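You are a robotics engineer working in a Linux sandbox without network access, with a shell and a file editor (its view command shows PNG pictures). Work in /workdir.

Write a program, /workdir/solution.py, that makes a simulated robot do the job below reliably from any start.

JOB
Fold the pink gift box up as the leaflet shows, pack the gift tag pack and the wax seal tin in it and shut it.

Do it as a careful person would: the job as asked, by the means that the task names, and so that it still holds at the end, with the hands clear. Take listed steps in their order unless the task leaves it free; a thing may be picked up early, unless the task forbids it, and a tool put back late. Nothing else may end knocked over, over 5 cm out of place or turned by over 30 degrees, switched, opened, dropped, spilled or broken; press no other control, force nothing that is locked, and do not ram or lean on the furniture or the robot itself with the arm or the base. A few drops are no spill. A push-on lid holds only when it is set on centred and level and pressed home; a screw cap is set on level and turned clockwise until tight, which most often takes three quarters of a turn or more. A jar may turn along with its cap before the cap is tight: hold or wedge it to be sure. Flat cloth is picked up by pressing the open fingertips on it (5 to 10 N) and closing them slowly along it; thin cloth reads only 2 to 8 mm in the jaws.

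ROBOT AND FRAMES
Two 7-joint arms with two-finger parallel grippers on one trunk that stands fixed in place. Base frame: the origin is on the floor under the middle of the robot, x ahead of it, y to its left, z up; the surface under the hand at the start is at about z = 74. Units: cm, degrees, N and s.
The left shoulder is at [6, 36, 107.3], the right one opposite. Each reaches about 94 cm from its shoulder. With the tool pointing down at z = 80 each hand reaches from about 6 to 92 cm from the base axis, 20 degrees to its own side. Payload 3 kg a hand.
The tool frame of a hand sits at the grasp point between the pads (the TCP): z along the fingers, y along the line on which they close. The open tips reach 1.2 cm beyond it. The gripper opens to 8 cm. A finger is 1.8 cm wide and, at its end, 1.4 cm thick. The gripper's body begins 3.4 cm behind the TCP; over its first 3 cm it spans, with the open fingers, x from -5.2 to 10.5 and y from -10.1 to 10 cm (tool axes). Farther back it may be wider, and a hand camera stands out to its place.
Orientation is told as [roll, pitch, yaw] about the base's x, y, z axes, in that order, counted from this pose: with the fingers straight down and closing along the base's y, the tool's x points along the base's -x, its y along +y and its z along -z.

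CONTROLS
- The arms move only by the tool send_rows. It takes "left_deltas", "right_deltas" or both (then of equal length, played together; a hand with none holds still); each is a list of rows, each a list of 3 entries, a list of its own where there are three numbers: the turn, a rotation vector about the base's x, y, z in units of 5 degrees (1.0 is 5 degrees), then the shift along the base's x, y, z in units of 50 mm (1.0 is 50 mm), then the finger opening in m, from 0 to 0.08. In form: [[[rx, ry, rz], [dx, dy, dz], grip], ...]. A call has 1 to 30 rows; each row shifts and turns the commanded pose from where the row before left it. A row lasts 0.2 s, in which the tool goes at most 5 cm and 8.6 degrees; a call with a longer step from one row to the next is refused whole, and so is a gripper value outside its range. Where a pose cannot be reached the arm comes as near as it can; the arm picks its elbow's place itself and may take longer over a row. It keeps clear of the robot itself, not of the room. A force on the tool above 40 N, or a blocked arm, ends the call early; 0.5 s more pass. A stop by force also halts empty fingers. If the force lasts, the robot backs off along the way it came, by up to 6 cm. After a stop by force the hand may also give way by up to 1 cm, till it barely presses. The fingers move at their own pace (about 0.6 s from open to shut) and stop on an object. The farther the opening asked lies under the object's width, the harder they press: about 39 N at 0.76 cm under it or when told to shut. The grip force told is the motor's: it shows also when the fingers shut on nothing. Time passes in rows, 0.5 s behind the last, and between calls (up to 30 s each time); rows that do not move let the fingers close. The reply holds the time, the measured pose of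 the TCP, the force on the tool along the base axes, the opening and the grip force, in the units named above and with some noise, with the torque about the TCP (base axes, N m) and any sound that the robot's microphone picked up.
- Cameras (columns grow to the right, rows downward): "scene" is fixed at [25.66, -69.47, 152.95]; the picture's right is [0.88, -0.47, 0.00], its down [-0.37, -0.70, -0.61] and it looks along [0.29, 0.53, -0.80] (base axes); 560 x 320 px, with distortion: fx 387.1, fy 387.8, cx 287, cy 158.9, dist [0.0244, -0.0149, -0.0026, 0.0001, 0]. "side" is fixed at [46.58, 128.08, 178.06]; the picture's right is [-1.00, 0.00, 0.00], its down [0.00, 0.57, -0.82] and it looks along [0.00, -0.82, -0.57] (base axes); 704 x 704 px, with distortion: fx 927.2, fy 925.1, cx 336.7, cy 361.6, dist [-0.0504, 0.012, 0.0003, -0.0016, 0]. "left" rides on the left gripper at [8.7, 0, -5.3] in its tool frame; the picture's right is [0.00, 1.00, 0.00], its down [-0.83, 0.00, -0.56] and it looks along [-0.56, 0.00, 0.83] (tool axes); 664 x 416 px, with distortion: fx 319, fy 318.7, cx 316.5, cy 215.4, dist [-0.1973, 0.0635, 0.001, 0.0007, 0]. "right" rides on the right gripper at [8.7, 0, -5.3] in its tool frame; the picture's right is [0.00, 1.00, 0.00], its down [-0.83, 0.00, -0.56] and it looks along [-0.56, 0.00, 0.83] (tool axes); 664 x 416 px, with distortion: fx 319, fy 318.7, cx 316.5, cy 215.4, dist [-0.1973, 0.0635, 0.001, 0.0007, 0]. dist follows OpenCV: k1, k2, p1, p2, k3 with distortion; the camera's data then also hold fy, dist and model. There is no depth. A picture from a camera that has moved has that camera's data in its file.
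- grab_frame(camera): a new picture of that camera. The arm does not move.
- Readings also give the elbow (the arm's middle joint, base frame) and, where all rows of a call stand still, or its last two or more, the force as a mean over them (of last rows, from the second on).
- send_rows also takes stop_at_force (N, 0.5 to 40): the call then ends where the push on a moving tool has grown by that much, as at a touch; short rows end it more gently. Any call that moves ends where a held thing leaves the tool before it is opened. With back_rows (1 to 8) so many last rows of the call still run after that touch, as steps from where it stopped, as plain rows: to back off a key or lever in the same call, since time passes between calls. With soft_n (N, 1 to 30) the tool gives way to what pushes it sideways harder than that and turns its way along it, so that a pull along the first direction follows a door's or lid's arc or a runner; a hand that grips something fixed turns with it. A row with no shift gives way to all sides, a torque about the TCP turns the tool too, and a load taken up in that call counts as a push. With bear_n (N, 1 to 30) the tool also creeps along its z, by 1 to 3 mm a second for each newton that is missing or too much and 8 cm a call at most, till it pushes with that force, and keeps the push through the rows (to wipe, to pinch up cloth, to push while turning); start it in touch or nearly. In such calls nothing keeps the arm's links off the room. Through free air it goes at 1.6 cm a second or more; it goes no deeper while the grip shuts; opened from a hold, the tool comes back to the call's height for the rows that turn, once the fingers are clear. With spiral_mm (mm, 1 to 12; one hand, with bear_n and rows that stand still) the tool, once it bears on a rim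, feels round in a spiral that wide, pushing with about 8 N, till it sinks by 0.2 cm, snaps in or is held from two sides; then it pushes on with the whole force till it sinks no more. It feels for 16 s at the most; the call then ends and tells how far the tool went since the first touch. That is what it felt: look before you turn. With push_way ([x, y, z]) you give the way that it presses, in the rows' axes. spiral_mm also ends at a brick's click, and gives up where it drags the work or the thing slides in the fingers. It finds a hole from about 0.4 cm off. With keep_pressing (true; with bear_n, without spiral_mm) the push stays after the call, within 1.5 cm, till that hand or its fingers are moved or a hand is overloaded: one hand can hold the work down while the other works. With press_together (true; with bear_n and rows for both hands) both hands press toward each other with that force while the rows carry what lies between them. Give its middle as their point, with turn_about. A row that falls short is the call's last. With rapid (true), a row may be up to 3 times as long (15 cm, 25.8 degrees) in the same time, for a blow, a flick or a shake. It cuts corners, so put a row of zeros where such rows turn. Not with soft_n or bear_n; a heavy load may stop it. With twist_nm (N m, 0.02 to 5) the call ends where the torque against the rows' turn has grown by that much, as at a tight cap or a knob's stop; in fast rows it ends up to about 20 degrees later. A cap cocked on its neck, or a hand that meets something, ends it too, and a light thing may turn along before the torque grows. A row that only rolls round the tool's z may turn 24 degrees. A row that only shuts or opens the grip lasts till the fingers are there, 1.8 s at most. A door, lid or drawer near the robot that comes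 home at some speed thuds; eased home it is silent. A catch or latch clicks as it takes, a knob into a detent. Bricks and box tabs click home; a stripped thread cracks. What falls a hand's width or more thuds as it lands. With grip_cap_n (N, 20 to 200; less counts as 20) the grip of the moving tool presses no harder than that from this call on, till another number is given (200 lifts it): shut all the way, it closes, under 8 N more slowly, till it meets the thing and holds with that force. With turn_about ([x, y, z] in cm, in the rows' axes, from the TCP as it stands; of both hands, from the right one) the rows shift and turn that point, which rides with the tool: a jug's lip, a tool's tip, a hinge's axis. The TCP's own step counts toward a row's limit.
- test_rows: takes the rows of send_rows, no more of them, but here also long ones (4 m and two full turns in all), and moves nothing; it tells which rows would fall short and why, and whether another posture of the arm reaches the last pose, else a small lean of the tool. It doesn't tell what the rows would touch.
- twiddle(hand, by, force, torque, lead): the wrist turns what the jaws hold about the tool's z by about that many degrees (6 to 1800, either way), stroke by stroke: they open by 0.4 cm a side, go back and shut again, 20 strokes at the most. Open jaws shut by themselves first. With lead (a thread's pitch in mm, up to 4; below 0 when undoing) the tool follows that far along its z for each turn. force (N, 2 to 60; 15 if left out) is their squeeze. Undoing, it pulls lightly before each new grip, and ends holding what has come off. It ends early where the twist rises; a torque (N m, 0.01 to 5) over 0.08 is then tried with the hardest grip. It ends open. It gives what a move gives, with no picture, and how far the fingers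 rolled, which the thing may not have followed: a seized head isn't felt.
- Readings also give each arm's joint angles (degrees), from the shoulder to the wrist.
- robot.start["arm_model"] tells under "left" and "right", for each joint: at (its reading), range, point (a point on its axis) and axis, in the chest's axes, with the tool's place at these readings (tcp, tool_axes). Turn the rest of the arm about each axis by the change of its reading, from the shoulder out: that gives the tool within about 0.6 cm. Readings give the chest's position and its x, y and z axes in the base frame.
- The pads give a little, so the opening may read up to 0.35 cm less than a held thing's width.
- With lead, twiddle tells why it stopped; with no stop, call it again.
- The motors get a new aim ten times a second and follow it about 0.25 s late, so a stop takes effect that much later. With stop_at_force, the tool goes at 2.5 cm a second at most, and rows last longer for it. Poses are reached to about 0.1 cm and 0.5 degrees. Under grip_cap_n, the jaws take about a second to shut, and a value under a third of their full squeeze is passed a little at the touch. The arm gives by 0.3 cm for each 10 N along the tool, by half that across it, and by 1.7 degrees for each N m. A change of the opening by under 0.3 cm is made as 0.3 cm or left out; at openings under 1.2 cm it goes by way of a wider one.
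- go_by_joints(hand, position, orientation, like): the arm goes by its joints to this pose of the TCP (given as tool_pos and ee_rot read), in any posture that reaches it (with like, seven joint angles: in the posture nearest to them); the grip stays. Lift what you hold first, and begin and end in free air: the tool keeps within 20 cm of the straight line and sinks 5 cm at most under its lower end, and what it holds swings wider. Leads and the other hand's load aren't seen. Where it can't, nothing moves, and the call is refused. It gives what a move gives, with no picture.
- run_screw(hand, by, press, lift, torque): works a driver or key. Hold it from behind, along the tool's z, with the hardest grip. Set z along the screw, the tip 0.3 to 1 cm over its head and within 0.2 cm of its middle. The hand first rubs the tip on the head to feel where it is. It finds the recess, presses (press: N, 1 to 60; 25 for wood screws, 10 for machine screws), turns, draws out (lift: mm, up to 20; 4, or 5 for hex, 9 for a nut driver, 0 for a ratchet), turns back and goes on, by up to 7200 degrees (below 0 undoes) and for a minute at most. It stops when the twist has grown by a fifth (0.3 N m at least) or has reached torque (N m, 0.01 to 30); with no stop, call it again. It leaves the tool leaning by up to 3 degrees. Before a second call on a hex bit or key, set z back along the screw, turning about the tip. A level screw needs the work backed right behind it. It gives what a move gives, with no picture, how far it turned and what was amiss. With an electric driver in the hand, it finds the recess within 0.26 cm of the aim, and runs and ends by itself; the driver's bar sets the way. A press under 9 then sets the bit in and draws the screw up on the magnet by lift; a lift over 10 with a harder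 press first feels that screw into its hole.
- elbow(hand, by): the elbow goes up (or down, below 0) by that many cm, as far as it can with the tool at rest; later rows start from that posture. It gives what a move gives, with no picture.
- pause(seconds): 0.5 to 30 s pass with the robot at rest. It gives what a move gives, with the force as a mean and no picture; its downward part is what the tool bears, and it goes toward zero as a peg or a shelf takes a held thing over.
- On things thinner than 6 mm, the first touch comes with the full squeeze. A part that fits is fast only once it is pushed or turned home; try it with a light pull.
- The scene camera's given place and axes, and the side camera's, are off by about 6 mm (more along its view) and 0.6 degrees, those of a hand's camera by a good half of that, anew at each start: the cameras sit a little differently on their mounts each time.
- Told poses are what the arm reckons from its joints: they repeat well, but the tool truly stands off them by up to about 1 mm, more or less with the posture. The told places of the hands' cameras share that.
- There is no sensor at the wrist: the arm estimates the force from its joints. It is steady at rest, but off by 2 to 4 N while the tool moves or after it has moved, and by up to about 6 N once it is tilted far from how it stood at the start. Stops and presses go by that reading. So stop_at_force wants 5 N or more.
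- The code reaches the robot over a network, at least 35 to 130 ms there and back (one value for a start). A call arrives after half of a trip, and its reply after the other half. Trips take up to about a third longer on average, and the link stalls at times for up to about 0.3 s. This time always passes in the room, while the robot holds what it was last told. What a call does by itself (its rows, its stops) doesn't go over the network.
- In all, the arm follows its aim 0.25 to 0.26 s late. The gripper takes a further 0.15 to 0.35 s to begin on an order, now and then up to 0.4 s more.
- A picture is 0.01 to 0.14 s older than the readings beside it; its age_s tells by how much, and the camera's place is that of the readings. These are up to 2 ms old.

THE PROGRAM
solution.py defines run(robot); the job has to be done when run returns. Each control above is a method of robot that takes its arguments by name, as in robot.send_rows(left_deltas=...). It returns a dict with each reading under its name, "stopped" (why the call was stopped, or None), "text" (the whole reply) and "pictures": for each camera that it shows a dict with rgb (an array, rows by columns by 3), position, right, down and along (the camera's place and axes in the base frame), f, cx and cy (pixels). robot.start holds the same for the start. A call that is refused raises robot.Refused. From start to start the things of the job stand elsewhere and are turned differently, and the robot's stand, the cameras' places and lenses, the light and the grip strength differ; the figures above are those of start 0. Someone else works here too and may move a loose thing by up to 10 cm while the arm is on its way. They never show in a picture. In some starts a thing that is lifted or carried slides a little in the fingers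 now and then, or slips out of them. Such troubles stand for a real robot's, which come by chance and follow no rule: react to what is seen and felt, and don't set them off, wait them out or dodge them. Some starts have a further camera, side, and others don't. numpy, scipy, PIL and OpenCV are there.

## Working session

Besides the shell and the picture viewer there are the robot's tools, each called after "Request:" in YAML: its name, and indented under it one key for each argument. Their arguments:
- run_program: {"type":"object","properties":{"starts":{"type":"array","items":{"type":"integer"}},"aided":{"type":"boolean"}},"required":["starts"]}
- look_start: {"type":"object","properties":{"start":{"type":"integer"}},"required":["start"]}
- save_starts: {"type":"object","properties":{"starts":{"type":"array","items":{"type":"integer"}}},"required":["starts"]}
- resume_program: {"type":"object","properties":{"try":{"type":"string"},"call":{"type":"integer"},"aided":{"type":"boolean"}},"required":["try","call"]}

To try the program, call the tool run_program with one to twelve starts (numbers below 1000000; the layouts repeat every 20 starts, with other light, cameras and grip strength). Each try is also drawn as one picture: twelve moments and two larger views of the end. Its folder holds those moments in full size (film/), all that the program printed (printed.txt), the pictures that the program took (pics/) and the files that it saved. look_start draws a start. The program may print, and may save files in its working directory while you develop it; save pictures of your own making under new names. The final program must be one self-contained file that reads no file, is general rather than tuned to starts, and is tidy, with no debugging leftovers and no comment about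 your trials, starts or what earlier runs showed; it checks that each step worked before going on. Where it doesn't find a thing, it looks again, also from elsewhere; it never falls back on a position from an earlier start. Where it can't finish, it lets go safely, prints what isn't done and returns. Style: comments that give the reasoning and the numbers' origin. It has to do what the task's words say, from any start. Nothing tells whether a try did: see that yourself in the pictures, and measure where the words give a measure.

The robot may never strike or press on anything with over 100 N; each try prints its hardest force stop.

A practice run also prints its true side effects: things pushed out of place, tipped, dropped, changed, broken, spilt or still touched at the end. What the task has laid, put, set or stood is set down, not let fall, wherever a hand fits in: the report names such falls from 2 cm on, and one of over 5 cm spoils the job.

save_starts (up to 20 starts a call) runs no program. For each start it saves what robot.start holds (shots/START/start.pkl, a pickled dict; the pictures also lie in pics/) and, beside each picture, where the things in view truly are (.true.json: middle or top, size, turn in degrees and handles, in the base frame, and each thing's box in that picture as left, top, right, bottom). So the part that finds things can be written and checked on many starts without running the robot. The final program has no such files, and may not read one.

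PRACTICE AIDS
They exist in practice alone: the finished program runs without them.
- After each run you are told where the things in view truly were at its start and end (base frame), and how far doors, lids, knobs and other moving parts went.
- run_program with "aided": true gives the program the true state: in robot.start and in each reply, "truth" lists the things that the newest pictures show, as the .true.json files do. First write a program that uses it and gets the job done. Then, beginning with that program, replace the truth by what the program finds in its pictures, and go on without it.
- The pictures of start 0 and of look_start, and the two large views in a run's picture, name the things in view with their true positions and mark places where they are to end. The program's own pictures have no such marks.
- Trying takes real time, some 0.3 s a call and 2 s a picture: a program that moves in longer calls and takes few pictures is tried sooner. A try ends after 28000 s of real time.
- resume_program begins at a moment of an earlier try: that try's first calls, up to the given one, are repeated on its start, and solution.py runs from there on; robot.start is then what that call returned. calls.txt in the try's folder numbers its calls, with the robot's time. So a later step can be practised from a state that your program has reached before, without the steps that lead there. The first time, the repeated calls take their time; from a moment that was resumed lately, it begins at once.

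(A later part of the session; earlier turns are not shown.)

View /workdir/tmp/m.png

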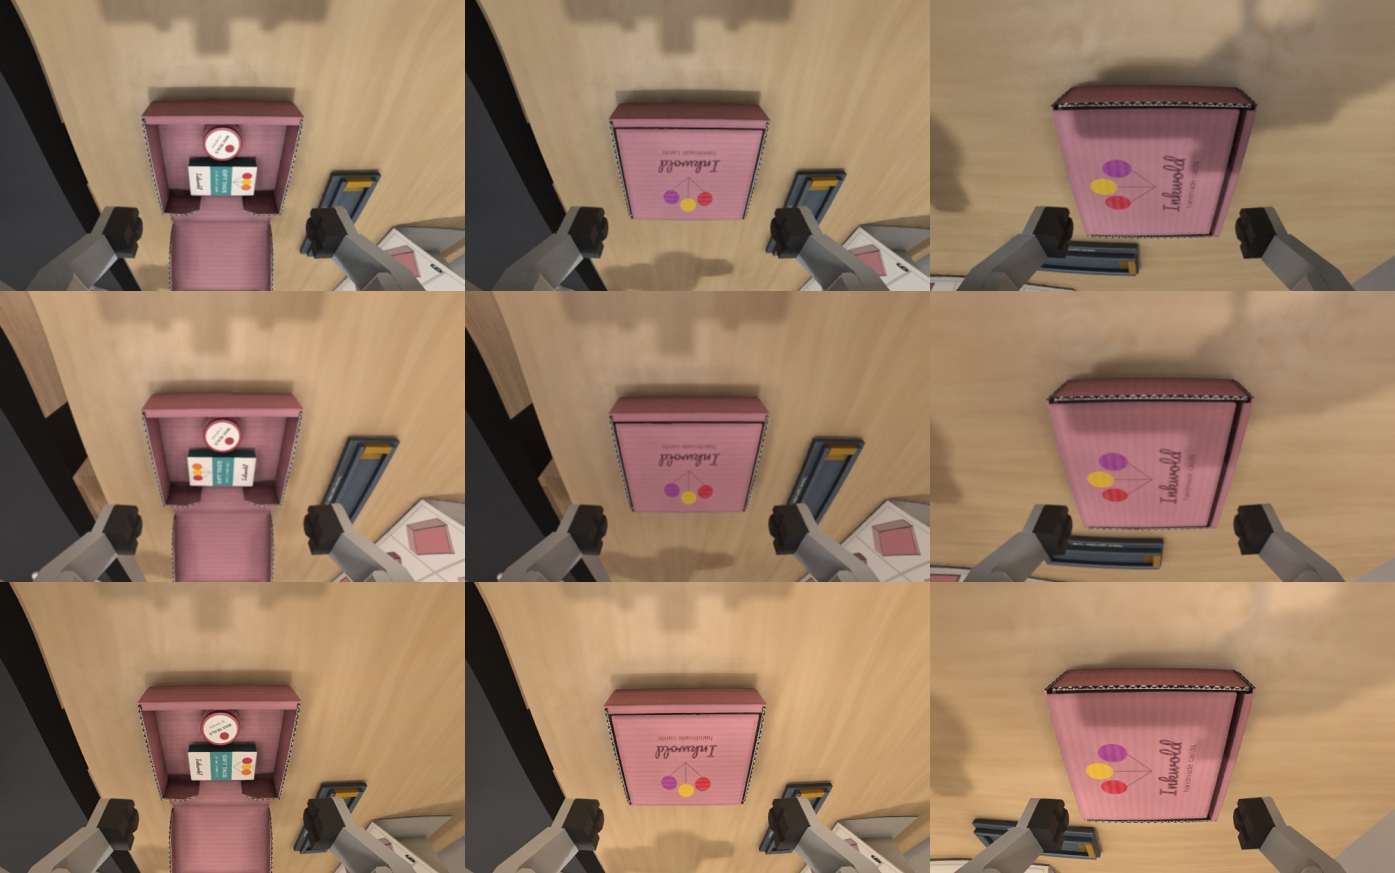

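Request:
run_program:
  starts: [201,202,205,207,209,211,212,214,215,218]

```text
start 201: the program ran to its end; ended at 705 s after 415 calls; force stops 0; side effects: none; picture: runs/088_start201/film.png
truly, at the start (base frame, cm): pink gift box middle [45.2, -22.3, 74.1], turned 146.0 degrees; gift tag pack middle [35.2, 12.3, 74.8], turned 152.0 degrees; pink gift box inside top [45.1, -22.4, 74.3], turned 146.0 degrees; wax seal tin middle [52.4, 8.7, 74.8], turned -114.0 degrees; iron type holder middle [64.0, 4.0, 75.0], turned -90.0 degrees; pink gift box left side middle [53.7, -28.1, 74.1], turned to 0.0 degrees (shut 90.0, open 0.0); pink gift box left front ear middle [59.3, -19.7, 74.1], turned to -0.0 degrees (shut 90.0, open 0.0); pink gift box front wall middle [50.7, -14.1, 74.1], turned to -0.0 degrees (shut 90.0, open 0.0); pink gift box wall top middle [52.1, -12.1, 74.1], turned to -0.0 degrees (shut 90.0, open 0.0); pink gift box left back ear middle [48.3, -36.1, 74.1], turned to 0.0 degrees (shut 90.0, open 0.0); pink gift box back wall middle [39.7, -30.4, 74.1], turned to -0.0 degrees (shut 90.0, open 0.0); pink gift box inner wall middle [53.5, -10.0, 74.1], turned to 0.0 degrees (shut 90.0, open 0.0); pink gift box right side middle [36.6, -16.5, 74.1], turned to 0.0 degrees (shut 90.0, open 0.0); pink gift box right front ear middle [42.3, -8.2, 74.1], turned to -0.0 degrees (shut 90.0, open 0.0); pink gift box right back ear middle [31.2, -24.6, 74.1], turned to 0.0 degrees (shut 90.0, open 0.0); pink gift box left lid wing middle [42.1, -43.6, 74.1], turned to 0.0 degrees (shut 90.0, open 0.0)
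truly, at the end (base frame, cm): pink gift box middle [43.2, 18.0, 74.1], turned -180.0 degrees; gift tag pack middle [43.5, 14.8, 75.1], turned -89.0 degrees; pink gift box inside top [43.2, 17.9, 74.3], turned -180.0 degrees; wax seal tin middle [43.2, 20.9, 75.1], turned -159.0 degrees; pink gift box lid middle [43.2, 17.3, 78.3], turned to 93.6 degrees (shut 90.0, open 0.0); pink gift box right lid wing middle [35.6, 17.5, 76.7], turned to 91.3 degrees (shut 90.0, open 0.0); pink gift box right side middle [35.1, 18.0, 76.3], turned to 89.2 degrees (shut 90.0, open 0.0); pink gift box wall top middle [43.2, 25.4, 78.5], turned to 78.6 degrees (shut 90.0, open 0.0); pink gift box right back ear middle [37.5, 10.7, 76.3], turned to 89.4 degrees (shut 90.0, open 0.0); pink gift box right front ear middle [37.7, 25.3, 76.3], turned to 89.5 degrees (shut 90.0, open 0.0); pink gift box lid flap middle [43.2, 24.6, 76.5], turned to 85.9 degrees (shut 90.0, open 0.0); pink gift box inner wall middle [43.2, 25.0, 76.5], turned to 100.3 degrees (shut 90.0, open 0.0); pink gift box front wall middle [43.2, 25.7, 76.3], turned to 89.4 degrees (shut 90.0, open 0.0); pink gift box back wall middle [43.3, 10.3, 76.3], turned to 87.1 degrees (shut 90.0, open 0.0); pink gift box left lid wing middle [50.9, 17.6, 76.7], turned to 92.5 degrees (shut 90.0, open 0.0); pink gift box left front ear middle [48.6, 25.4, 76.3], turned to 89.6 degrees (shut 90.0, open 0.0)
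truly, parts that move: pink gift box left side turns from 90 (shut) to 0 (open) degrees: 0 at the start, 0 to 150.2 on the way, 89.7 at the end; pink gift box left front ear turns from 90 (shut) to 0 (open) degrees: -0 at the start, -42.1 to 155.7 on the way, 89.6 at the end; pink gift box front wall turns from 90 (shut) to 0 (open) degrees: -0 at the start, -0 to 92.1 on the way, 89.4 at the end; pink gift box wall top turns from 90 (shut) to 0 (open) degrees: -0 at the start, -0 to 80.3 on the way, 78.6 at the end; pink gift box left back ear turns from 90 (shut) to 0 (open) degrees: 0 at the start, -42.1 to 157.1 on the way, 88.1 at the end; pink gift box back wall turns from 90 (shut) to 0 (open) degrees: -0 at the start, -0.7 to 90.6 on the way, 87.1 at the end; pink gift box inner wall turns from 90 (shut) to 0 (open) degrees: 0 at the start, 0 to 125.9 on the way, 100.3 at the end; pink gift box right side turns from 90 (shut) to 0 (open) degrees: 0 at the start, 0 to 151.4 on the way, 89.2 at the end
The box is folded, packed and shut.

start 202: the program ran to its end; ended at 678 s after 387 calls; force stops 0; side effects: none; picture: runs/088_start202/film.png
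truly, at the start (base frame, cm): pink gift box middle [43.5, -8.1, 74.1], turned 158.0 degrees; gift tag pack middle [35.5, 17.5, 74.8], turned -108.0 degrees; pink gift box inside top [43.4, -8.3, 74.3], turned 158.0 degrees; wax seal tin middle [49.1, 16.9, 74.8], turned -91.0 degrees; pink gift box left back ear middle [49.3, -21.0, 74.1], turned to 0.0 degrees (shut 90.0, open 0.0); pink gift box left side middle [53.0, -12.0, 74.1], turned to 0.0 degrees (shut 90.0, open 0.0); pink gift box back wall middle [39.7, -17.2, 74.1], turned to -0.0 degrees (shut 90.0, open 0.0); pink gift box left lid wing middle [44.7, -29.6, 74.1], turned to 0.0 degrees (shut 90.0, open 0.0); pink gift box lid middle [36.2, -25.8, 74.1], turned to 0.0 degrees (shut 90.0, open 0.0); pink gift box left front ear middle [56.8, -2.7, 74.1], turned to -0.0 degrees (shut 90.0, open 0.0); pink gift box front wall middle [47.2, 1.0, 74.1], turned to -0.0 degrees (shut 90.0, open 0.0); pink gift box right back ear middle [30.2, -13.2, 74.1], turned to 0.0 degrees (shut 90.0, open 0.0); pink gift box right side middle [33.9, -4.2, 74.1], turned to 0.0 degrees (shut 90.0, open 0.0); pink gift box wall top middle [48.1, 3.3, 74.1], turned to -0.0 degrees (shut 90.0, open 0.0); pink gift box right lid wing middle [27.5, -22.5, 74.1], turned to 0.0 degrees (shut 90.0, open 0.0); pink gift box inner wall middle [49.1, 5.6, 74.1], turned to 0.0 degrees (shut 90.0, open 0.0)
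truly, at the end (base frame, cm): pink gift box middle [43.2, 18.0, 74.1], turned -179.0 degrees; gift tag pack middle [43.5, 14.6, 75.1], turned -89.0 degrees; pink gift box inside top [43.2, 17.8, 74.3], turned -179.0 degrees; wax seal tin middle [43.2, 21.0, 75.1], turned -134.0 degrees; pink gift box lid middle [43.3, 17.3, 78.4], turned to 93.5 degrees (shut 90.0, open 0.0); pink gift box right lid wing middle [35.6, 17.4, 76.7], turned to 91.9 degrees (shut 90.0, open 0.0); pink gift box right side middle [35.1, 17.8, 76.3], turned to 89.2 degrees (shut 90.0, open 0.0); pink gift box wall top middle [43.1, 25.4, 78.5], turned to 78.4 degrees (shut 90.0, open 0.0); pink gift box right back ear middle [37.7, 10.5, 76.3], turned to 89.4 degrees (shut 90.0, open 0.0); pink gift box right front ear middle [37.6, 25.2, 76.3], turned to 89.5 degrees (shut 90.0, open 0.0); pink gift box lid flap middle [43.1, 24.5, 76.6], turned to 86.0 degrees (shut 90.0, open 0.0); pink gift box inner wall middle [43.1, 25.0, 76.5], turned to 100.4 degrees (shut 90.0, open 0.0); pink gift box back wall middle [43.4, 10.2, 76.3], turned to 87.1 degrees (shut 90.0, open 0.0); pink gift box front wall middle [43.1, 25.7, 76.3], turned to 89.4 degrees (shut 90.0, open 0.0); pink gift box left lid wing middle [50.9, 17.7, 76.7], turned to 92.9 degrees (shut 90.0, open 0.0); pink gift box left front ear middle [48.5, 25.5, 76.3], turned to 89.5 degrees (shut 90.0, open 0.0)
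truly, parts that move: pink gift box left back ear turns from 90 (shut) to 0 (open) degrees: 0 at the start, -39 to 156.2 on the way, 88 at the end; pink gift box left side turns from 90 (shut) to 0 (open) degrees: 0 at the start, -0.1 to 149.4 on the way, 89.6 at the end; pink gift box back wall turns from 90 (shut) to 0 (open) degrees: -0 at the start, -0.6 to 90.6 on the way, 87.1 at the end; pink gift box left lid wing turns from 90 (shut) to 0 (open) degrees: 0 at the start, 0 to 163.5 on the way, 92.9 at the end; pink gift box lid turns from 90 (shut) to 0 (open) degrees: 0 at the start, -0.4 to 93.5 on the way, 93.5 at the end; pink gift box left front ear turns from 90 (shut) to 0 (open) degrees: -0 at the start, -39 to 156.6 on the way, 89.5 at the end; pink gift box front wall turns from 90 (shut) to 0 (open) degrees: -0 at the start, -0 to 91.6 on the way, 89.4 at the end; pink gift box right back ear turns from 90 (shut) to 0 (open) degrees: 0 at the start, -51.3 to 159.9 on the way, 89.4 at the end
folding the front ears in: stopped in row 1 (left hand): the arm was blocked (arm near the robot's body)
The box is folded, packed and shut.

start 205: the program ran to its end; ended at 402 s after 221 calls; force stops 6, the hardest at 43 N; side effects: none; picture: runs/088_start205/film.png
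truly, at the start (base frame, cm): pink gift box middle [42.5, -16.6, 74.1], turned -159.0 degrees; gift tag pack middle [35.5, 13.8, 74.8], turned 104.0 degrees; pink gift box inside top [42.6, -16.8, 74.3], turned -159.0 degrees; wax seal tin middle [50.1, 14.2, 74.8], turned -73.0 degrees; pink gift box left lid wing middle [58.2, -31.4, 74.1], turned to 0.0 degrees (shut 90.0, open 0.0); pink gift box left back ear middle [55.6, -22.1, 74.1], turned to 0.0 degrees (shut 90.0, open 0.0); pink gift box lid middle [49.4, -34.5, 74.1], turned to 0.0 degrees (shut 90.0, open 0.0); roller handle middle [64.0, -41.1, 76.5], turned -90.0 degrees; pink gift box back wall middle [46.1, -25.8, 74.1], turned to -0.0 degrees (shut 90.0, open 0.0); pink gift box lid flap middle [52.5, -42.8, 74.1], turned to 0.0 degrees (shut 90.0, open 0.0); pink gift box left side middle [52.2, -13.0, 74.1], turned to 0.0 degrees (shut 90.0, open 0.0); pink gift box right lid wing middle [40.8, -38.1, 74.1], turned to 0.0 degrees (shut 90.0, open 0.0); pink gift box right back ear middle [36.4, -29.4, 74.1], turned to 0.0 degrees (shut 90.0, open 0.0); gift box leaflet middle [87.7, -14.4, 87.3], turned -87.0 degrees; iron type holder middle [64.0, 9.0, 75.0], turned -90.0 degrees; pink gift box left front ear middle [48.6, -3.6, 74.1], turned to -0.0 degrees (shut 90.0, open 0.0)
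truly, at the end (base frame, cm): pink gift box middle [42.3, 2.1, 74.1], turned 179.0 degrees; gift tag pack middle [42.1, 41.2, 74.8], turned 89.0 degrees; pink gift box inside top [42.3, 2.0, 74.3], turned 179.0 degrees; wax seal tin middle [54.3, 39.1, 74.8], turned -73.0 degrees; pink gift box inner wall middle [42.4, 12.1, 80.1], turned to 57.3 degrees (shut 90.0, open 0.0); pink gift box wall top middle [42.4, 12.7, 77.8], turned to 3.0 degrees (shut 90.0, open 0.0); pink gift box front wall middle [42.4, 11.1, 75.9], turned to 51.8 degrees (shut 90.0, open 0.0); pink gift box right front ear middle [36.2, 9.6, 77.0], turned to 88.5 degrees (shut 90.0, open 0.0); pink gift box left front ear middle [48.2, 9.4, 76.7], turned to 89.4 degrees (shut 90.0, open 0.0); pink gift box lid flap middle [42.0, -25.8, 74.1], turned to 0.0 degrees (shut 90.0, open 0.0); pink gift box left side middle [50.8, 2.1, 76.3], turned to 80.2 degrees (shut 90.0, open 0.0); pink gift box right side middle [33.5, 2.2, 76.2], turned to 73.8 degrees (shut 90.0, open 0.0); pink gift box lid middle [42.1, -17.0, 74.2], turned to -0.0 degrees (shut 90.0, open 0.0); pink gift box left lid wing middle [51.4, -17.3, 74.2], turned to 0.0 degrees (shut 90.0, open 0.0); pink gift box right lid wing middle [32.8, -17.2, 74.2], turned to 0.1 degrees (shut 90.0, open 0.0); pink gift box right back ear middle [33.4, -7.5, 76.2], turned to 0.1 degrees (shut 90.0, open 0.0)
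truly, parts that move: pink gift box left lid wing turns from 90 (shut) to 0 (open) degrees: 0 at the start, 0 to 0 on the way, 0 at the end; pink gift box left back ear turns from 90 (shut) to 0 (open) degrees: 0 at the start, -40.2 to 0.1 on the way, -16.3 at the end; pink gift box lid turns from 90 (shut) to 0 (open) degrees: 0 at the start, -0.1 to 0.1 on the way, -0 at the end; pink gift box back wall turns from 90 (shut) to 0 (open) degrees: -0 at the start, -0.6 to 0.3 on the way, 0 at the end; pink gift box lid flap turns from 90 (shut) to 0 (open) degrees: 0 at the start, 0 to 0 on the way, 0 at the end; pink gift box left side turns from 90 (shut) to 0 (open) degrees: 0 at the start, 0 to 149.7 on the way, 80.2 at the end; pink gift box right lid wing turns from 90 (shut) to 0 (open) degrees: 0 at the start, 0 to 0.2 on the way, 0.1 at the end; pink gift box right back ear turns from 90 (shut) to 0 (open) degrees: 0 at the start, 0 to 0.1 on the way, 0.1 at the end
locking the inner wall: stopped in row 2 (left hand): the force on the tool passed its limit at 41 N (the readings are from after the stop)
locking the inner wall: stopped in row 2 (left hand): the force on the tool passed its limit at 42 N (the readings are from after the stop)
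locking the inner wall: stopped in row 2 (left hand): the force on the tool passed its limit at 42 N (the readings are from after the stop)
locking the inner wall: stopped in row 2 (left hand): the force on the tool passed its limit at 42 N (the readings are from after the stop)
locking the inner wall: stopped in row 2 (left hand): the force on the tool passed its limit at 40 N (the readings are from after the stop)
locking the inner wall: stopped in row 2 (left hand): the force on the tool passed its limit at 43 N (the readings are from after the stop)
Stopped at: locking the inner wall. Not done: lock inner wall, fold back ears, move box along, fold back wall, fold wings and flap, pack items, shut box

start 207: the program ran to its end; ended at 731 s after 394 calls; force stops 1, the hardest at 40 N; side effects: none; picture: runs/088_start207/film.png
truly, at the start (base frame, cm): pink gift box middle [42.8, -18.6, 74.1], turned 158.0 degrees; gift tag pack middle [37.2, 13.9, 74.8], turned 80.0 degrees; pink gift box inside top [42.8, -18.7, 74.3], turned 158.0 degrees; wax seal tin middle [50.8, 11.3, 74.8], turned -96.0 degrees; iron type holder middle [64.0, 4.0, 75.0], turned -90.0 degrees; pink gift box inner wall middle [48.3, -4.9, 74.1], turned to 0.0 degrees (shut 90.0, open 0.0); pink gift box wall top middle [47.4, -7.2, 74.1], turned to -0.0 degrees (shut 90.0, open 0.0); pink gift box front wall middle [46.5, -9.5, 74.1], turned to -0.0 degrees (shut 90.0, open 0.0); pink gift box right front ear middle [37.0, -5.4, 74.1], turned to -0.0 degrees (shut 90.0, open 0.0); pink gift box left back ear middle [48.8, -31.5, 74.1], turned to 0.0 degrees (shut 90.0, open 0.0); pink gift box left front ear middle [56.1, -13.1, 74.1], turned to -0.0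 degrees (shut 90.0, open 0.0); pink gift box back wall middle [39.2, -27.7, 74.1], turned to -0.0 degrees (shut 90.0, open 0.0); pink gift box left side middle [52.4, -22.4, 74.1], turned to 0.0 degrees (shut 90.0, open 0.0); pink gift box left lid wing middle [44.3, -40.1, 74.1], turned to 0.0 degrees (shut 90.0, open 0.0); pink gift box lid middle [35.7, -36.3, 74.1], turned to 0.0 degrees (shut 90.0, open 0.0); pink gift box right back ear middle [29.7, -23.8, 74.1], turned to 0.0 degrees (shut 90.0, open 0.0)
truly, at the end (base frame, cm): pink gift box middle [43.4, 18.1, 74.1], turned -178.0 degrees; gift tag pack middle [43.4, 14.9, 75.1], turned 93.0 degrees; pink gift box inside top [43.4, 17.9, 74.3], turned -178.0 degrees; wax seal tin middle [43.3, 21.1, 75.1], turned -139.0 degrees; pink gift box lid middle [43.4, 17.4, 78.4], turned to 93.6 degrees (shut 90.0, open 0.0); pink gift box right lid wing middle [35.8, 17.4, 76.7], turned to 91.7 degrees (shut 90.0, open 0.0); pink gift box right side middle [35.2, 17.8, 76.3], turned to 89.2 degrees (shut 90.0, open 0.0); pink gift box wall top middle [43.2, 25.4, 78.5], turned to 78.2 degrees (shut 90.0, open 0.0); pink gift box right front ear middle [37.7, 25.2, 76.3], turned to 89.5 degrees (shut 90.0, open 0.0); pink gift box right back ear middle [37.9, 10.5, 76.3], turned to 89.5 degrees (shut 90.0, open 0.0); pink gift box lid flap middle [43.2, 24.6, 76.5], turned to 85.9 degrees (shut 90.0, open 0.0); pink gift box inner wall middle [43.2, 25.0, 76.5], turned to 100.7 degrees (shut 90.0, open 0.0); pink gift box front wall middle [43.2, 25.7, 76.3], turned to 89.5 degrees (shut 90.0, open 0.0); pink gift box back wall middle [43.7, 10.3, 76.3], turned to 87.1 degrees (shut 90.0, open 0.0); pink gift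 box left lid wing middle [51.1, 17.9, 76.7], turned to 92.0 degrees (shut 90.0, open 0.0); pink gift box left front ear middle [48.6, 25.6, 76.3], turned to 89.5 degrees (shut 90.0, open 0.0)
truly, parts that move: pink gift box inner wall turns from 90 (shut) to 0 (open) degrees: 0 at the start, 0 to 124.7 on the way, 100.7 at the end; pink gift box wall top turns from 90 (shut) to 0 (open) degrees: -0 at the start, -0 to 80.8 on the way, 78.2 at the end; pink gift box front wall turns from 90 (shut) to 0 (open) degrees: -0 at the start, -0 to 92.1 on the way, 89.5 at the end; pink gift box right front ear turns from 90 (shut) to 0 (open) degrees: -0 at the start, -43.3 to 157.6 on the way, 89.5 at the end; pink gift box left back ear turns from 90 (shut) to 0 (open) degrees: 0 at the start, -40.4 to 158.5 on the way, 89.1 at the end; pink gift box left front ear turns from 90 (shut) to 0 (open) degrees: -0 at the start, -40.4 to 156.2 on the way, 89.5 at the end; pink gift box back wall turns from 90 (shut) to 0 (open) degrees: -0 at the start, -0.6 to 90.6 on the way, 87.1 at the end; pink gift box left side turns from 90 (shut) to 0 (open) degrees: 0 at the start, -0.1 to 149.8 on the way, 89.2 at the end
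locking the inner wall: stopped in row 2 (left hand): the force on the tool passed its limit at 40 N (the readings are from after the stop)
The box is folded, packed and shut.

start 209: the program ran to its end; ended at 658 s after 364 calls; force stops 1, the hardest at 40 N; side effects: none; picture: runs/088_start209/film.png
truly, at the start (base frame, cm): pink gift box middle [47.7, -13.7, 74.1], turned -176.0 degrees; gift tag pack middle [35.3, 15.5, 74.8], turned 158.0 degrees; pink gift box inside top [47.7, -13.9, 74.3], turned -176.0 degrees; wax seal tin middle [52.0, 14.3, 74.8], turned -109.0 degrees; gift box leaflet middle [81.7, -21.7, 87.3], turned -91.0 degrees; pink gift box left back ear middle [58.6, -22.8, 74.1], turned to 0.0 degrees (shut 90.0, open 0.0); pink gift box left side middle [58.0, -13.0, 74.1], turned to 0.0 degrees (shut 90.0, open 0.0); pink gift box left lid wing middle [58.3, -32.4, 74.1], turned to 0.0 degrees (shut 90.0, open 0.0); pink gift box back wall middle [48.3, -23.5, 74.1], turned to -0.0 degrees (shut 90.0, open 0.0); pink gift box left front ear middle [57.2, -3.0, 74.1], turned to -0.0 degrees (shut 90.0, open 0.0); pink gift box lid middle [49.0, -32.8, 74.1], turned to 0.0 degrees (shut 90.0, open 0.0); iron type holder middle [64.0, 4.0, 75.0], turned -90.0 degrees; pink gift box front wall middle [47.0, -3.9, 74.1], turned to -0.0 degrees (shut 90.0, open 0.0); roller handle middle [64.0, -46.1, 76.5], turned -90.0 degrees; pink gift box wall top middle [46.8, -1.4, 74.1], turned to -0.0 degrees (shut 90.0, open 0.0); pink gift box lid flap middle [49.6, -41.6, 74.1], turned to 0.0 degrees (shut 90.0, open 0.0)
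truly, at the end (base frame, cm): pink gift box middle [43.4, 18.0, 74.1], turned -179.0 degrees; gift tag pack middle [43.5, 14.9, 75.1], turned -89.0 degrees; pink gift box inside top [43.4, 17.9, 74.3], turned -179.0 degrees; wax seal tin middle [43.4, 21.0, 75.1], turned -153.0 degrees; pink gift box lid middle [43.4, 17.3, 78.3], turned to 93.9 degrees (shut 90.0, open 0.0); pink gift box right lid wing middle [35.7, 17.5, 76.7], turned to 92.1 degrees (shut 90.0, open 0.0); pink gift box right side middle [35.2, 17.9, 76.3], turned to 89.3 degrees (shut 90.0, open 0.0); pink gift box wall top middle [43.3, 25.4, 78.5], turned to 78.4 degrees (shut 90.0, open 0.0); pink gift box right back ear middle [37.7, 10.6, 76.3], turned to 89.3 degrees (shut 90.0, open 0.0); pink gift box right front ear middle [37.8, 25.3, 76.3], turned to 89.5 degrees (shut 90.0, open 0.0); pink gift box lid flap middle [43.3, 24.6, 76.5], turned to 85.7 degrees (shut 90.0, open 0.0); pink gift box inner wall middle [43.3, 25.0, 76.5], turned to 100.5 degrees (shut 90.0, open 0.0); pink gift box back wall middle [43.5, 10.3, 76.3], turned to 87.1 degrees (shut 90.0, open 0.0); pink gift box front wall middle [43.3, 25.7, 76.3], turned to 89.4 degrees (shut 90.0, open 0.0); pink gift box left lid wing middle [51.0, 17.7, 76.7], turned to 92.8 degrees (shut 90.0, open 0.0); pink gift box left front ear middle [48.7, 25.5, 76.3], turned to 89.5 degrees (shut 90.0, open 0.0)
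truly, parts that move: pink gift box left back ear turns from 90 (shut) to 0 (open) degrees: 0 at the start, -37.5 to 156.5 on the way, 88.1 at the end; pink gift box left side turns from 90 (shut) to 0 (open) degrees: 0 at the start, 0 to 149.1 on the way, 89.3 at the end; pink gift box left lid wing turns from 90 (shut) to 0 (open) degrees: 0 at the start, 0 to 163.3 on the way, 92.8 at the end; pink gift box back wall turns from 90 (shut) to 0 (open) degrees: -0 at the start, -0.7 to 90.6 on the way, 87.1 at the end; pink gift box left front ear turns from 90 (shut) to 0 (open) degrees: -0 at the start, -37.6 to 156 on the way, 89.5 at the end; pink gift box lid turns from 90 (shut) to 0 (open) degrees: 0 at the start, -0.2 to 93.9 on the way, 93.9 at the end; pink gift box front wall turns from 90 (shut) to 0 (open) degrees: -0 at the start, -0 to 91.3 on the way, 89.4 at the end; pink gift box wall top turns from 90 (shut) to 0 (open) degrees: -0 at the start, -0 to 80.5 on the way, 78.4 at the end
locking the inner wall: stopped in row 2 (left hand): the force on the tool passed its limit at 40 N (the readings are from after the stop)
The box is folded, packed and shut.

start 211: the program ran to its end; ended at 703 s after 374 calls; force stops 0; side effects: none; picture: runs/088_start211/film.png
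truly, at the start (base frame, cm): pink gift box middle [53.0, -15.1, 74.1], turned 148.0 degrees; gift tag pack middle [37.9, 13.6, 74.8], turned -33.0 degrees; pink gift box inside top [52.9, -15.2, 74.3], turned 148.0 degrees; wax seal tin middle [50.8, 14.8, 74.8], turned -55.0 degrees; pink gift box back wall middle [47.8, -23.4, 74.1], turned to -0.0 degrees (shut 90.0, open 0.0); iron type holder middle [69.0, 9.0, 75.0], turned -90.0 degrees; pink gift box lid middle [42.9, -31.3, 74.1], turned to 0.0 degrees (shut 90.0, open 0.0); pink gift box left back ear middle [56.6, -28.8, 74.1], turned to 0.0 degrees (shut 90.0, open 0.0); pink gift box right back ear middle [39.1, -18.0, 74.1], turned to 0.0 degrees (shut 90.0, open 0.0); pink gift box left lid wing middle [50.7, -36.5, 74.1], turned to 0.0 degrees (shut 90.0, open 0.0); pink gift box right lid wing middle [34.9, -26.7, 74.1], turned to 0.0 degrees (shut 90.0, open 0.0); pink gift box lid flap middle [38.3, -38.9, 74.1], turned to 0.0 degrees (shut 90.0, open 0.0); pink gift box left side middle [61.8, -20.5, 74.1], turned to 0.0 degrees (shut 90.0, open 0.0); pink gift box right side middle [44.2, -9.6, 74.1], turned to 0.0 degrees (shut 90.0, open 0.0); pink gift box inner wall middle [60.7, -2.5, 74.1], turned to 0.0 degrees (shut 90.0, open 0.0); pink gift box right front ear middle [49.5, -1.1, 74.1], turned to -0.0 degrees (shut 90.0, open 0.0)
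truly, at the end (base frame, cm): pink gift box middle [47.3, 18.1, 74.1], turned -178.0 degrees; gift tag pack middle [47.2, 14.7, 75.1], turned 92.0 degrees; pink gift box inside top [47.3, 17.9, 74.3], turned -178.0 degrees; wax seal tin middle [47.2, 20.8, 75.1], turned -98.0 degrees; pink gift box lid middle [47.3, 17.4, 78.3], turned to 93.7 degrees (shut 90.0, open 0.0); pink gift box right lid wing middle [39.7, 17.4, 76.7], turned to 92.6 degrees (shut 90.0, open 0.0); pink gift box right side middle [39.1, 17.8, 76.3], turned to 89.2 degrees (shut 90.0, open 0.0); pink gift box wall top middle [47.0, 25.4, 78.5], turned to 79.1 degrees (shut 90.0, open 0.0); pink gift box right front ear middle [41.5, 25.2, 76.3], turned to 89.5 degrees (shut 90.0, open 0.0); pink gift box right back ear middle [41.8, 10.5, 76.3], turned to 89.4 degrees (shut 90.0, open 0.0); pink gift box lid flap middle [47.0, 24.6, 76.5], turned to 85.9 degrees (shut 90.0, open 0.0); pink gift box inner wall middle [47.0, 25.1, 76.5], turned to 99.8 degrees (shut 90.0, open 0.0); pink gift box front wall middle [47.0, 25.8, 76.3], turned to 89.4 degrees (shut 90.0, open 0.0); pink gift box back wall middle [47.6, 10.3, 76.3], turned to 87.1 degrees (shut 90.0, open 0.0); pink gift box left lid wing middle [54.9, 17.9, 76.7], turned to 92.0 degrees (shut 90.0, open 0.0); pink gift box left front ear middle [52.5, 25.6, 76.3], turned to 89.5 degrees (shut 90.0, open 0.0)
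truly, parts that move: pink gift box back wall turns from 90 (shut) to 0 (open) degrees: -0 at the start, -0.6 to 90.6 on the way, 87.1 at the end; pink gift box lid turns from 90 (shut) to 0 (open) degrees: 0 at the start, -0.3 to 93.7 on the way, 93.7 at the end; pink gift box left back ear turns from 90 (shut) to 0 (open) degrees: 0 at the start, -33.2 to 155.1 on the way, 87.7 at the end; pink gift box right back ear turns from 90 (shut) to 0 (open) degrees: 0 at the start, -48.1 to 160.6 on the way, 89.4 at the end; pink gift box left lid wing turns from 90 (shut) to 0 (open) degrees: 0 at the start, 0 to 161.6 on the way, 92 at the end; pink gift box right lid wing turns from 90 (shut) to 0 (open) degrees: 0 at the start, 0 to 162.5 on the way, 92.6 at the end; pink gift box lid flap turns from 90 (shut) to 0 (open) degrees: 0 at the start, -0.1 to 119.1 on the way, 85.9 at the end; pink gift box left side turns from 90 (shut) to 0 (open) degrees: 0 at the start, 0 to 148 on the way, 89.6 at the end
The box is folded, packed and shut.

start 212: the program ran to its end; ended at 681 s after 369 calls; force stops 1, the hardest at 40 N; side effects: none; picture: runs/088_start212/film.png
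truly, at the start (base frame, cm): pink gift box middle [42.8, -27.9, 74.1], turned 164.0 degrees; gift tag pack middle [33.7, 8.2, 74.8], turned 85.0 degrees; pink gift box inside top [42.8, -28.1, 74.3], turned 164.0 degrees; wax seal tin middle [46.7, 4.0, 74.8], turned -109.0 degrees; pink gift box left side middle [52.8, -30.7, 74.1], turned to 0.0 degrees (shut 90.0, open 0.0); pink gift box left back ear middle [50.1, -40.1, 74.1], turned to 0.0 degrees (shut 90.0, open 0.0); pink gift box back wall middle [40.2, -37.4, 74.1], turned to -0.0 degrees (shut 90.0, open 0.0); pink gift box left front ear middle [55.5, -21.1, 74.1], turned to -0.0 degrees (shut 90.0, open 0.0); pink gift box left lid wing middle [46.6, -49.1, 74.1], turned to 0.0 degrees (shut 90.0, open 0.0); pink gift box front wall middle [45.5, -18.5, 74.1], turned to -0.0 degrees (shut 90.0, open 0.0); pink gift box wall top middle [46.2, -16.1, 74.1], turned to -0.0 degrees (shut 90.0, open 0.0); pink gift box lid middle [37.7, -46.4, 74.1], turned to 0.0 degrees (shut 90.0, open 0.0); roller handle middle [64.0, -51.1, 76.5], turned -90.0 degrees; pink gift box inner wall middle [46.8, -13.7, 74.1], turned to 0.0 degrees (shut 90.0, open 0.0); pink gift box right side middle [32.9, -25.1, 74.1], turned to 0.0 degrees (shut 90.0, open 0.0); pink gift box right back ear middle [30.3, -34.6, 74.1], turned to 0.0 degrees (shut 90.0, open 0.0)
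truly, at the end (base frame, cm): pink gift box middle [43.3, 17.9, 74.1], turned -180.0 degrees; gift tag pack middle [43.3, 14.9, 75.1], turned 90.0 degrees; pink gift box lid middle [43.3, 17.2, 78.3], turned to 94.0 degrees (shut 90.0, open 0.0); pink gift box right lid wing middle [35.7, 17.4, 76.7], turned to 91.6 degrees (shut 90.0, open 0.0); pink gift box right side middle [35.1, 17.9, 76.3], turned to 89.3 degrees (shut 90.0, open 0.0); pink gift box wall top middle [43.3, 25.3, 78.5], turned to 78.6 degrees (shut 90.0, open 0.0); pink gift box right back ear middle [37.6, 10.6, 76.3], turned to 89.3 degrees (shut 90.0, open 0.0); pink gift box right front ear middle [37.8, 25.2, 76.3], turned to 89.5 degrees (shut 90.0, open 0.0); pink gift box lid flap middle [43.3, 24.5, 76.5], turned to 85.6 degrees (shut 90.0, open 0.0); pink gift box inner wall middle [43.3, 24.9, 76.5], turned to 100.3 degrees (shut 90.0, open 0.0); pink gift box back wall middle [43.3, 10.2, 76.3], turned to 87.1 degrees (shut 90.0, open 0.0); pink gift box front wall middle [43.3, 25.6, 76.3], turned to 89.4 degrees (shut 90.0, open 0.0); pink gift box left lid wing middle [51.0, 17.5, 76.7], turned to 91.8 degrees (shut 90.0, open 0.0); pink gift box left front ear middle [48.7, 25.3, 76.3], turned to 89.5 degrees (shut 90.0, open 0.0); pink gift box left back ear middle [49.1, 10.6, 76.3], turned to 89.3 degrees (shut 90.0, open 0.0); pink gift box left side middle [51.5, 18.0, 76.3], turned to 89.4 degrees (shut 90.0, open 0.0)
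truly, parts that move: pink gift box left side turns from 90 (shut) to 0 (open) degrees: 0 at the start, 0 to 147.8 on the way, 89.4 at the end; pink gift box left back ear turns from 90 (shut) to 0 (open) degrees: 0 at the start, -32.3 to 160.6 on the way, 89.3 at the end; pink gift box back wall turns from 90 (shut) to 0 (open) degrees: -0 at the start, -0.6 to 90.6 on the way, 87.1 at the end; pink gift box left front ear turns from 90 (shut) to 0 (open) degrees: -0 at the start, -32.3 to 158.6 on the way, 89.5 at the end; pink gift box left lid wing turns from 90 (shut) to 0 (open) degrees: 0 at the start, 0 to 161.5 on the way, 91.8 at the end; pink gift box front wall turns from 90 (shut) to 0 (open) degrees: -0 at the start, -0 to 92.3 on the way, 89.4 at the end; pink gift box wall top turns from 90 (shut) to 0 (open) degrees: -0 at the start, -0 to 81.3 on the way, 78.6 at the end; pink gift box lid turns from 90 (shut) to 0 (open) degrees: 0 at the start, -0.2 to 94 on the way, 94 at the end
locking the inner wall: stopped in row 2 (left hand): the force on the tool passed its limit at 40 N (the readings are from after the stop)
The box is folded, packed and shut.

start 214: the program ran to its end; ended at 661 s after 362 calls; force stops 0; side effects: none; picture: runs/088_start214/film.png
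truly, at the start (base frame, cm): pink gift box middle [54.8, -16.3, 74.1], turned 140.0 degrees; gift tag pack middle [50.4, 12.8, 74.8], turned -166.0 degrees; pink gift box inside top [54.7, -16.4, 74.3], turned 140.0 degrees; wax seal tin middle [60.7, 11.1, 74.8], turned -124.0 degrees; pink gift box back wall middle [48.5, -23.8, 74.1], turned to -0.0 degrees (shut 90.0, open 0.0); pink gift box right back ear middle [40.6, -17.2, 74.1], turned to 0.0 degrees (shut 90.0, open 0.0); pink gift box lid middle [42.5, -30.9, 74.1], turned to 0.0 degrees (shut 90.0, open 0.0); pink gift box left back ear middle [56.4, -30.4, 74.1], turned to 0.0 degrees (shut 90.0, open 0.0); pink gift box right side middle [46.9, -9.7, 74.1], turned to 0.0 degrees (shut 90.0, open 0.0); pink gift box right lid wing middle [35.2, -25.2, 74.1], turned to 0.0 degrees (shut 90.0, open 0.0); pink gift box left side middle [62.7, -22.9, 74.1], turned to 0.0 degrees (shut 90.0, open 0.0); pink gift box left lid wing middle [49.5, -37.2, 74.1], turned to 0.0 degrees (shut 90.0, open 0.0); pink gift box lid flap middle [36.8, -37.7, 74.1], turned to 0.0 degrees (shut 90.0, open 0.0); pink gift box front wall middle [61.1, -8.8, 74.1], turned to -0.0 degrees (shut 90.0, open 0.0); pink gift box right front ear middle [53.3, -2.0, 74.1], turned to -0.0 degrees (shut 90.0, open 0.0); pink gift box wall top middle [62.7, -6.9, 74.1], turned to -0.0 degrees (shut 90.0, open 0.0)
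truly, at the end (base frame, cm): pink gift box middle [47.0, 17.7, 74.1], turned -178.0 degrees; wax seal tin middle [47.0, 21.0, 75.1], turned -168.0 degrees; pink gift box lid middle [47.0, 17.0, 78.3], turned to 93.8 degrees (shut 90.0, open 0.0); pink gift box right lid wing middle [39.4, 17.0, 76.7], turned to 92.2 degrees (shut 90.0, open 0.0); pink gift box right side middle [38.8, 17.4, 76.3], turned to 89.3 degrees (shut 90.0, open 0.0); pink gift box wall top middle [46.7, 25.1, 78.5], turned to 78.1 degrees (shut 90.0, open 0.0); pink gift box right back ear middle [41.5, 10.2, 76.3], turned to 89.3 degrees (shut 90.0, open 0.0); pink gift box lid flap middle [46.8, 24.2, 76.5], turned to 85.8 degrees (shut 90.0, open 0.0); pink gift box inner wall middle [46.8, 24.7, 76.5], turned to 100.7 degrees (shut 90.0, open 0.0); pink gift box front wall middle [46.7, 25.4, 76.3], turned to 89.5 degrees (shut 90.0, open 0.0); pink gift box back wall middle [47.2, 10.0, 76.3], turned to 87.1 degrees (shut 90.0, open 0.0); pink gift box left lid wing middle [54.7, 17.5, 76.7], turned to 91.7 degrees (shut 90.0, open 0.0); pink gift box left front ear middle [52.2, 25.2, 76.3], turned to 89.5 degrees (shut 90.0, open 0.0); pink gift box left back ear middle [53.0, 10.6, 76.3], turned to 89.3 degrees (shut 90.0, open 0.0); pink gift box left side middle [55.2, 18.0, 76.3], turned to 89.3 degrees (shut 90.0, open 0.0); iron type holder middle [74.0, 4.0, 75.0], turned -90.0 degrees
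truly, parts that move: pink gift box back wall turns from 90 (shut) to 0 (open) degrees: -0 at the start, -0.6 to 90.6 on the way, 87.1 at the end; pink gift box right back ear turns from 90 (shut) to 0 (open) degrees: 0 at the start, -39.3 to 155.7 on the way, 89.3 at the end; pink gift box lid turns from 90 (shut) to 0 (open) degrees: 0 at the start, -0.3 to 93.8 on the way, 93.8 at the end; pink gift box left back ear turns from 90 (shut) to 0 (open) degrees: 0 at the start, -38 to 157.7 on the way, 89.3 at the end; pink gift box right side turns from 90 (shut) to 0 (open) degrees: 0 at the start, 0 to 149.4 on the way, 89.3 at the end; pink gift box right lid wing turns from 90 (shut) to 0 (open) degrees: 0 at the start, 0 to 162.3 on the way, 92.2 at the end; pink gift box left side turns from 90 (shut) to 0 (open) degrees: 0 at the start, 0 to 149.2 on the way, 89.3 at the end; pink gift box left lid wing turns from 90 (shut) to 0 (open) degrees: 0 at the start, 0 to 161.7 on the way, 91.7 at the end
The box is folded, packed and shut.

start 215: the program ran to its end; ended at 674 s after 384 calls; force stops 0; side effects: none; picture: runs/088_start215/film.png
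truly, at the start (base frame, cm): pink gift box middle [44.3, -5.8, 74.1], turned 148.0 degrees; gift tag pack middle [36.3, 24.3, 74.8], turned -7.0 degrees; pink gift box inside top [44.2, -6.0, 74.3], turned 148.0 degrees; wax seal tin middle [46.6, 20.0, 74.8], turned -79.0 degrees; gift box leaflet middle [82.5, -9.6, 87.3], turned -86.0 degrees; pink gift box left side middle [53.0, -11.3, 74.1], turned to 0.0 degrees (shut 90.0, open 0.0); pink gift box left front ear middle [58.3, -2.7, 74.1], turned to -0.0 degrees (shut 90.0, open 0.0); pink gift box left back ear middle [47.9, -19.5, 74.1], turned to 0.0 degrees (shut 90.0, open 0.0); roller handle middle [64.0, -36.1, 76.5], turned -90.0 degrees; iron type holder middle [64.0, 14.0, 75.0], turned -90.0 degrees; pink gift box front wall middle [49.5, 2.5, 74.1], turned to -0.0 degrees (shut 90.0, open 0.0); pink gift box wall top middle [50.8, 4.6, 74.1], turned to -0.0 degrees (shut 90.0, open 0.0); pink gift box left lid wing middle [42.0, -27.2, 74.1], turned to 0.0 degrees (shut 90.0, open 0.0); pink gift box back wall middle [39.1, -14.2, 74.1], turned to -0.0 degrees (shut 90.0, open 0.0); pink gift box inner wall middle [52.1, 6.7, 74.1], turned to 0.0 degrees (shut 90.0, open 0.0); pink gift box lid middle [34.2, -22.1, 74.1], turned to 0.0 degrees (shut 90.0, open 0.0)
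truly, at the end (base frame, cm): pink gift box middle [43.5, 18.4, 74.1], turned -179.0 degrees; gift tag pack middle [43.4, 15.2, 75.1], turned 91.0 degrees; pink gift box inside top [43.5, 18.2, 74.3], turned -179.0 degrees; wax seal tin middle [43.6, 21.4, 75.1], turned -124.0 degrees; pink gift box lid middle [43.5, 17.7, 78.4], turned to 93.5 degrees (shut 90.0, open 0.0); pink gift box right lid wing middle [35.9, 17.8, 76.7], turned to 91.9 degrees (shut 90.0, open 0.0); pink gift box right side middle [35.3, 18.3, 76.3], turned to 89.2 degrees (shut 90.0, open 0.0); pink gift box wall top middle [43.4, 25.7, 78.5], turned to 78.5 degrees (shut 90.0, open 0.0); pink gift box right front ear middle [38.0, 25.7, 76.3], turned to 89.5 degrees (shut 90.0, open 0.0); pink gift box right back ear middle [37.8, 11.0, 76.3], turned to 89.3 degrees (shut 90.0, open 0.0); pink gift box lid flap middle [43.4, 24.9, 76.6], turned to 86.0 degrees (shut 90.0, open 0.0); pink gift box inner wall middle [43.4, 25.3, 76.5], turned to 100.3 degrees (shut 90.0, open 0.0); pink gift box front wall middle [43.4, 26.0, 76.3], turned to 89.4 degrees (shut 90.0, open 0.0); pink gift box back wall middle [43.6, 10.6, 76.3], turned to 87.1 degrees (shut 90.0, open 0.0); pink gift box left lid wing middle [51.2, 18.0, 76.7], turned to 91.5 degrees (shut 90.0, open 0.0); pink gift box left front ear middle [48.9, 25.8, 76.3], turned to 89.5 degrees (shut 90.0, open 0.0)
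truly, parts that move: pink gift box left side turns from 90 (shut) to 0 (open) degrees: 0 at the start, -0.1 to 149 on the way, 89.3 at the end; pink gift box left front ear turns from 90 (shut) to 0 (open) degrees: -0 at the start, -37.3 to 156.7 on the way, 89.5 at the end; pink gift box left back ear turns from 90 (shut) to 0 (open) degrees: 0 at the start, -37.3 to 156.1 on the way, 87.9 at the end; pink gift box front wall turns from 90 (shut) to 0 (open) degrees: -0 at the start, -0 to 90.8 on the way, 89.4 at the end; pink gift box wall top turns from 90 (shut) to 0 (open) degrees: -0 at the start, -0 to 80.4 on the way, 78.5 at the end; pink gift box left lid wing turns from 90 (shut) to 0 (open) degrees: 0 at the start, 0 to 161.3 on the way, 91.5 at the end; pink gift box back wall turns from 90 (shut) to 0 (open) degrees: -0 at the start, -0.6 to 90.6 on the way, 87.1 at the end; pink gift box inner wall turns from 90 (shut) to 0 (open) degrees: 0 at the start, 0 to 123.4 on the way, 100.3 at the end
setting the gift tag pack aside: the jaws do not hold the gift tag pack across
The box is folded, packed and shut.

start 218: the program ran to its end; ended at 653 s after 358 calls; force stops 0; side effects: none; picture: runs/088_start218/film.png
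truly, at the start (base frame, cm): pink gift box middle [46.0, -18.3, 74.1], turned 159.0 degrees; gift tag pack middle [40.7, 9.8, 74.8], turned 73.0 degrees; pink gift box inside top [45.9, -18.5, 74.3], turned 159.0 degrees; wax seal tin middle [52.1, 4.5, 74.8], turned -61.0 degrees; pink gift box left back ear middle [52.2, -31.1, 74.1], turned to 0.0 degrees (shut 90.0, open 0.0); pink gift box left lid wing middle [47.9, -39.8, 74.1], turned to 0.0 degrees (shut 90.0, open 0.0); pink gift box left side middle [55.6, -22.0, 74.1], turned to 0.0 degrees (shut 90.0, open 0.0); pink gift box back wall middle [42.5, -27.5, 74.1], turned to -0.0 degrees (shut 90.0, open 0.0); pink gift box lid middle [39.3, -36.3, 74.1], turned to 0.0 degrees (shut 90.0, open 0.0); roller handle middle [69.0, -51.1, 76.5], turned -90.0 degrees; pink gift box lid flap middle [36.2, -44.5, 74.1], turned to 0.0 degrees (shut 90.0, open 0.0); pink gift box left front ear middle [59.1, -12.5, 74.1], turned to -0.0 degrees (shut 90.0, open 0.0); pink gift box right lid wing middle [30.4, -33.2, 74.1], turned to 0.0 degrees (shut 90.0, open 0.0); pink gift box right back ear middle [32.9, -23.9, 74.1], turned to 0.0 degrees (shut 90.0, open 0.0); iron type holder middle [69.0, -1.0, 75.0], turned -90.0 degrees; pink gift box front wall middle [49.4, -9.1, 74.1], turned to -0.0 degrees (shut 90.0, open 0.0)
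truly, at the end (base frame, cm): pink gift box middle [47.3, 17.8, 74.1], turned -179.0 degrees; gift tag pack middle [47.2, 14.6, 75.1], turned 91.0 degrees; wax seal tin middle [47.2, 20.8, 75.1], turned -104.0 degrees; pink gift box lid middle [47.3, 17.1, 78.4], turned to 93.5 degrees (shut 90.0, open 0.0); pink gift box right lid wing middle [39.6, 17.2, 76.7], turned to 92.5 degrees (shut 90.0, open 0.0); pink gift box right side middle [39.1, 17.6, 76.3], turned to 89.2 degrees (shut 90.0, open 0.0); pink gift box wall top middle [47.1, 25.2, 78.5], turned to 78.9 degrees (shut 90.0, open 0.0); pink gift box right front ear middle [41.6, 25.0, 76.3], turned to 89.5 degrees (shut 90.0, open 0.0); pink gift box right back ear middle [41.7, 10.4, 76.3], turned to 89.6 degrees (shut 90.0, open 0.0); pink gift box lid flap middle [47.1, 24.3, 76.6], turned to 86.1 degrees (shut 90.0, open 0.0); pink gift box inner wall middle [47.1, 24.8, 76.5], turned to 99.9 degrees (shut 90.0, open 0.0); pink gift box front wall middle [47.1, 25.5, 76.3], turned to 89.4 degrees (shut 90.0, open 0.0); pink gift box back wall middle [47.4, 10.0, 76.3], turned to 87.1 degrees (shut 90.0, open 0.0); pink gift box left lid wing middle [54.9, 17.5, 76.7], turned to 92.0 degrees (shut 90.0, open 0.0); pink gift box left front ear middle [52.6, 25.2, 76.3], turned to 89.5 degrees (shut 90.0, open 0.0); pink gift box left back ear middle [53.1, 10.6, 76.3], turned to 89.3 degrees (shut 90.0, open 0.0)
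truly, parts that move: pink gift box left back ear turns from 90 (shut) to 0 (open) degrees: 0 at the start, -31.8 to 155.9 on the way, 89.3 at the end; pink gift box left lid wing turns from 90 (shut) to 0 (open) degrees: 0 at the start, 0 to 162.1 on the way, 92 at the end; pink gift box left side turns from 90 (shut) to 0 (open) degrees: 0 at the start, 0 to 147.7 on the way, 89.3 at the end; pink gift box back wall turns from 90 (shut) to 0 (open) degrees: -0 at the start, -0.7 to 90.6 on the way, 87.1 at the end; pink gift box lid turns from 90 (shut) to 0 (open) degrees: 0 at the start, -0.2 to 93.5 on the way, 93.5 at the end; pink gift box lid flap turns from 90 (shut) to 0 (open) degrees: 0 at the start, -0.1 to 122.4 on the way, 86.1 at the end; pink gift box left front ear turns from 90 (shut) to 0 (open) degrees: -0 at the start, -31.8 to 159.3 on the way, 89.5 at the end; pink gift box right lid wing turns from 90 (shut) to 0 (open) degrees: 0 at the start, 0 to 162.8 on the way, 92.5 at the end
The box is folded, packed and shut.
```

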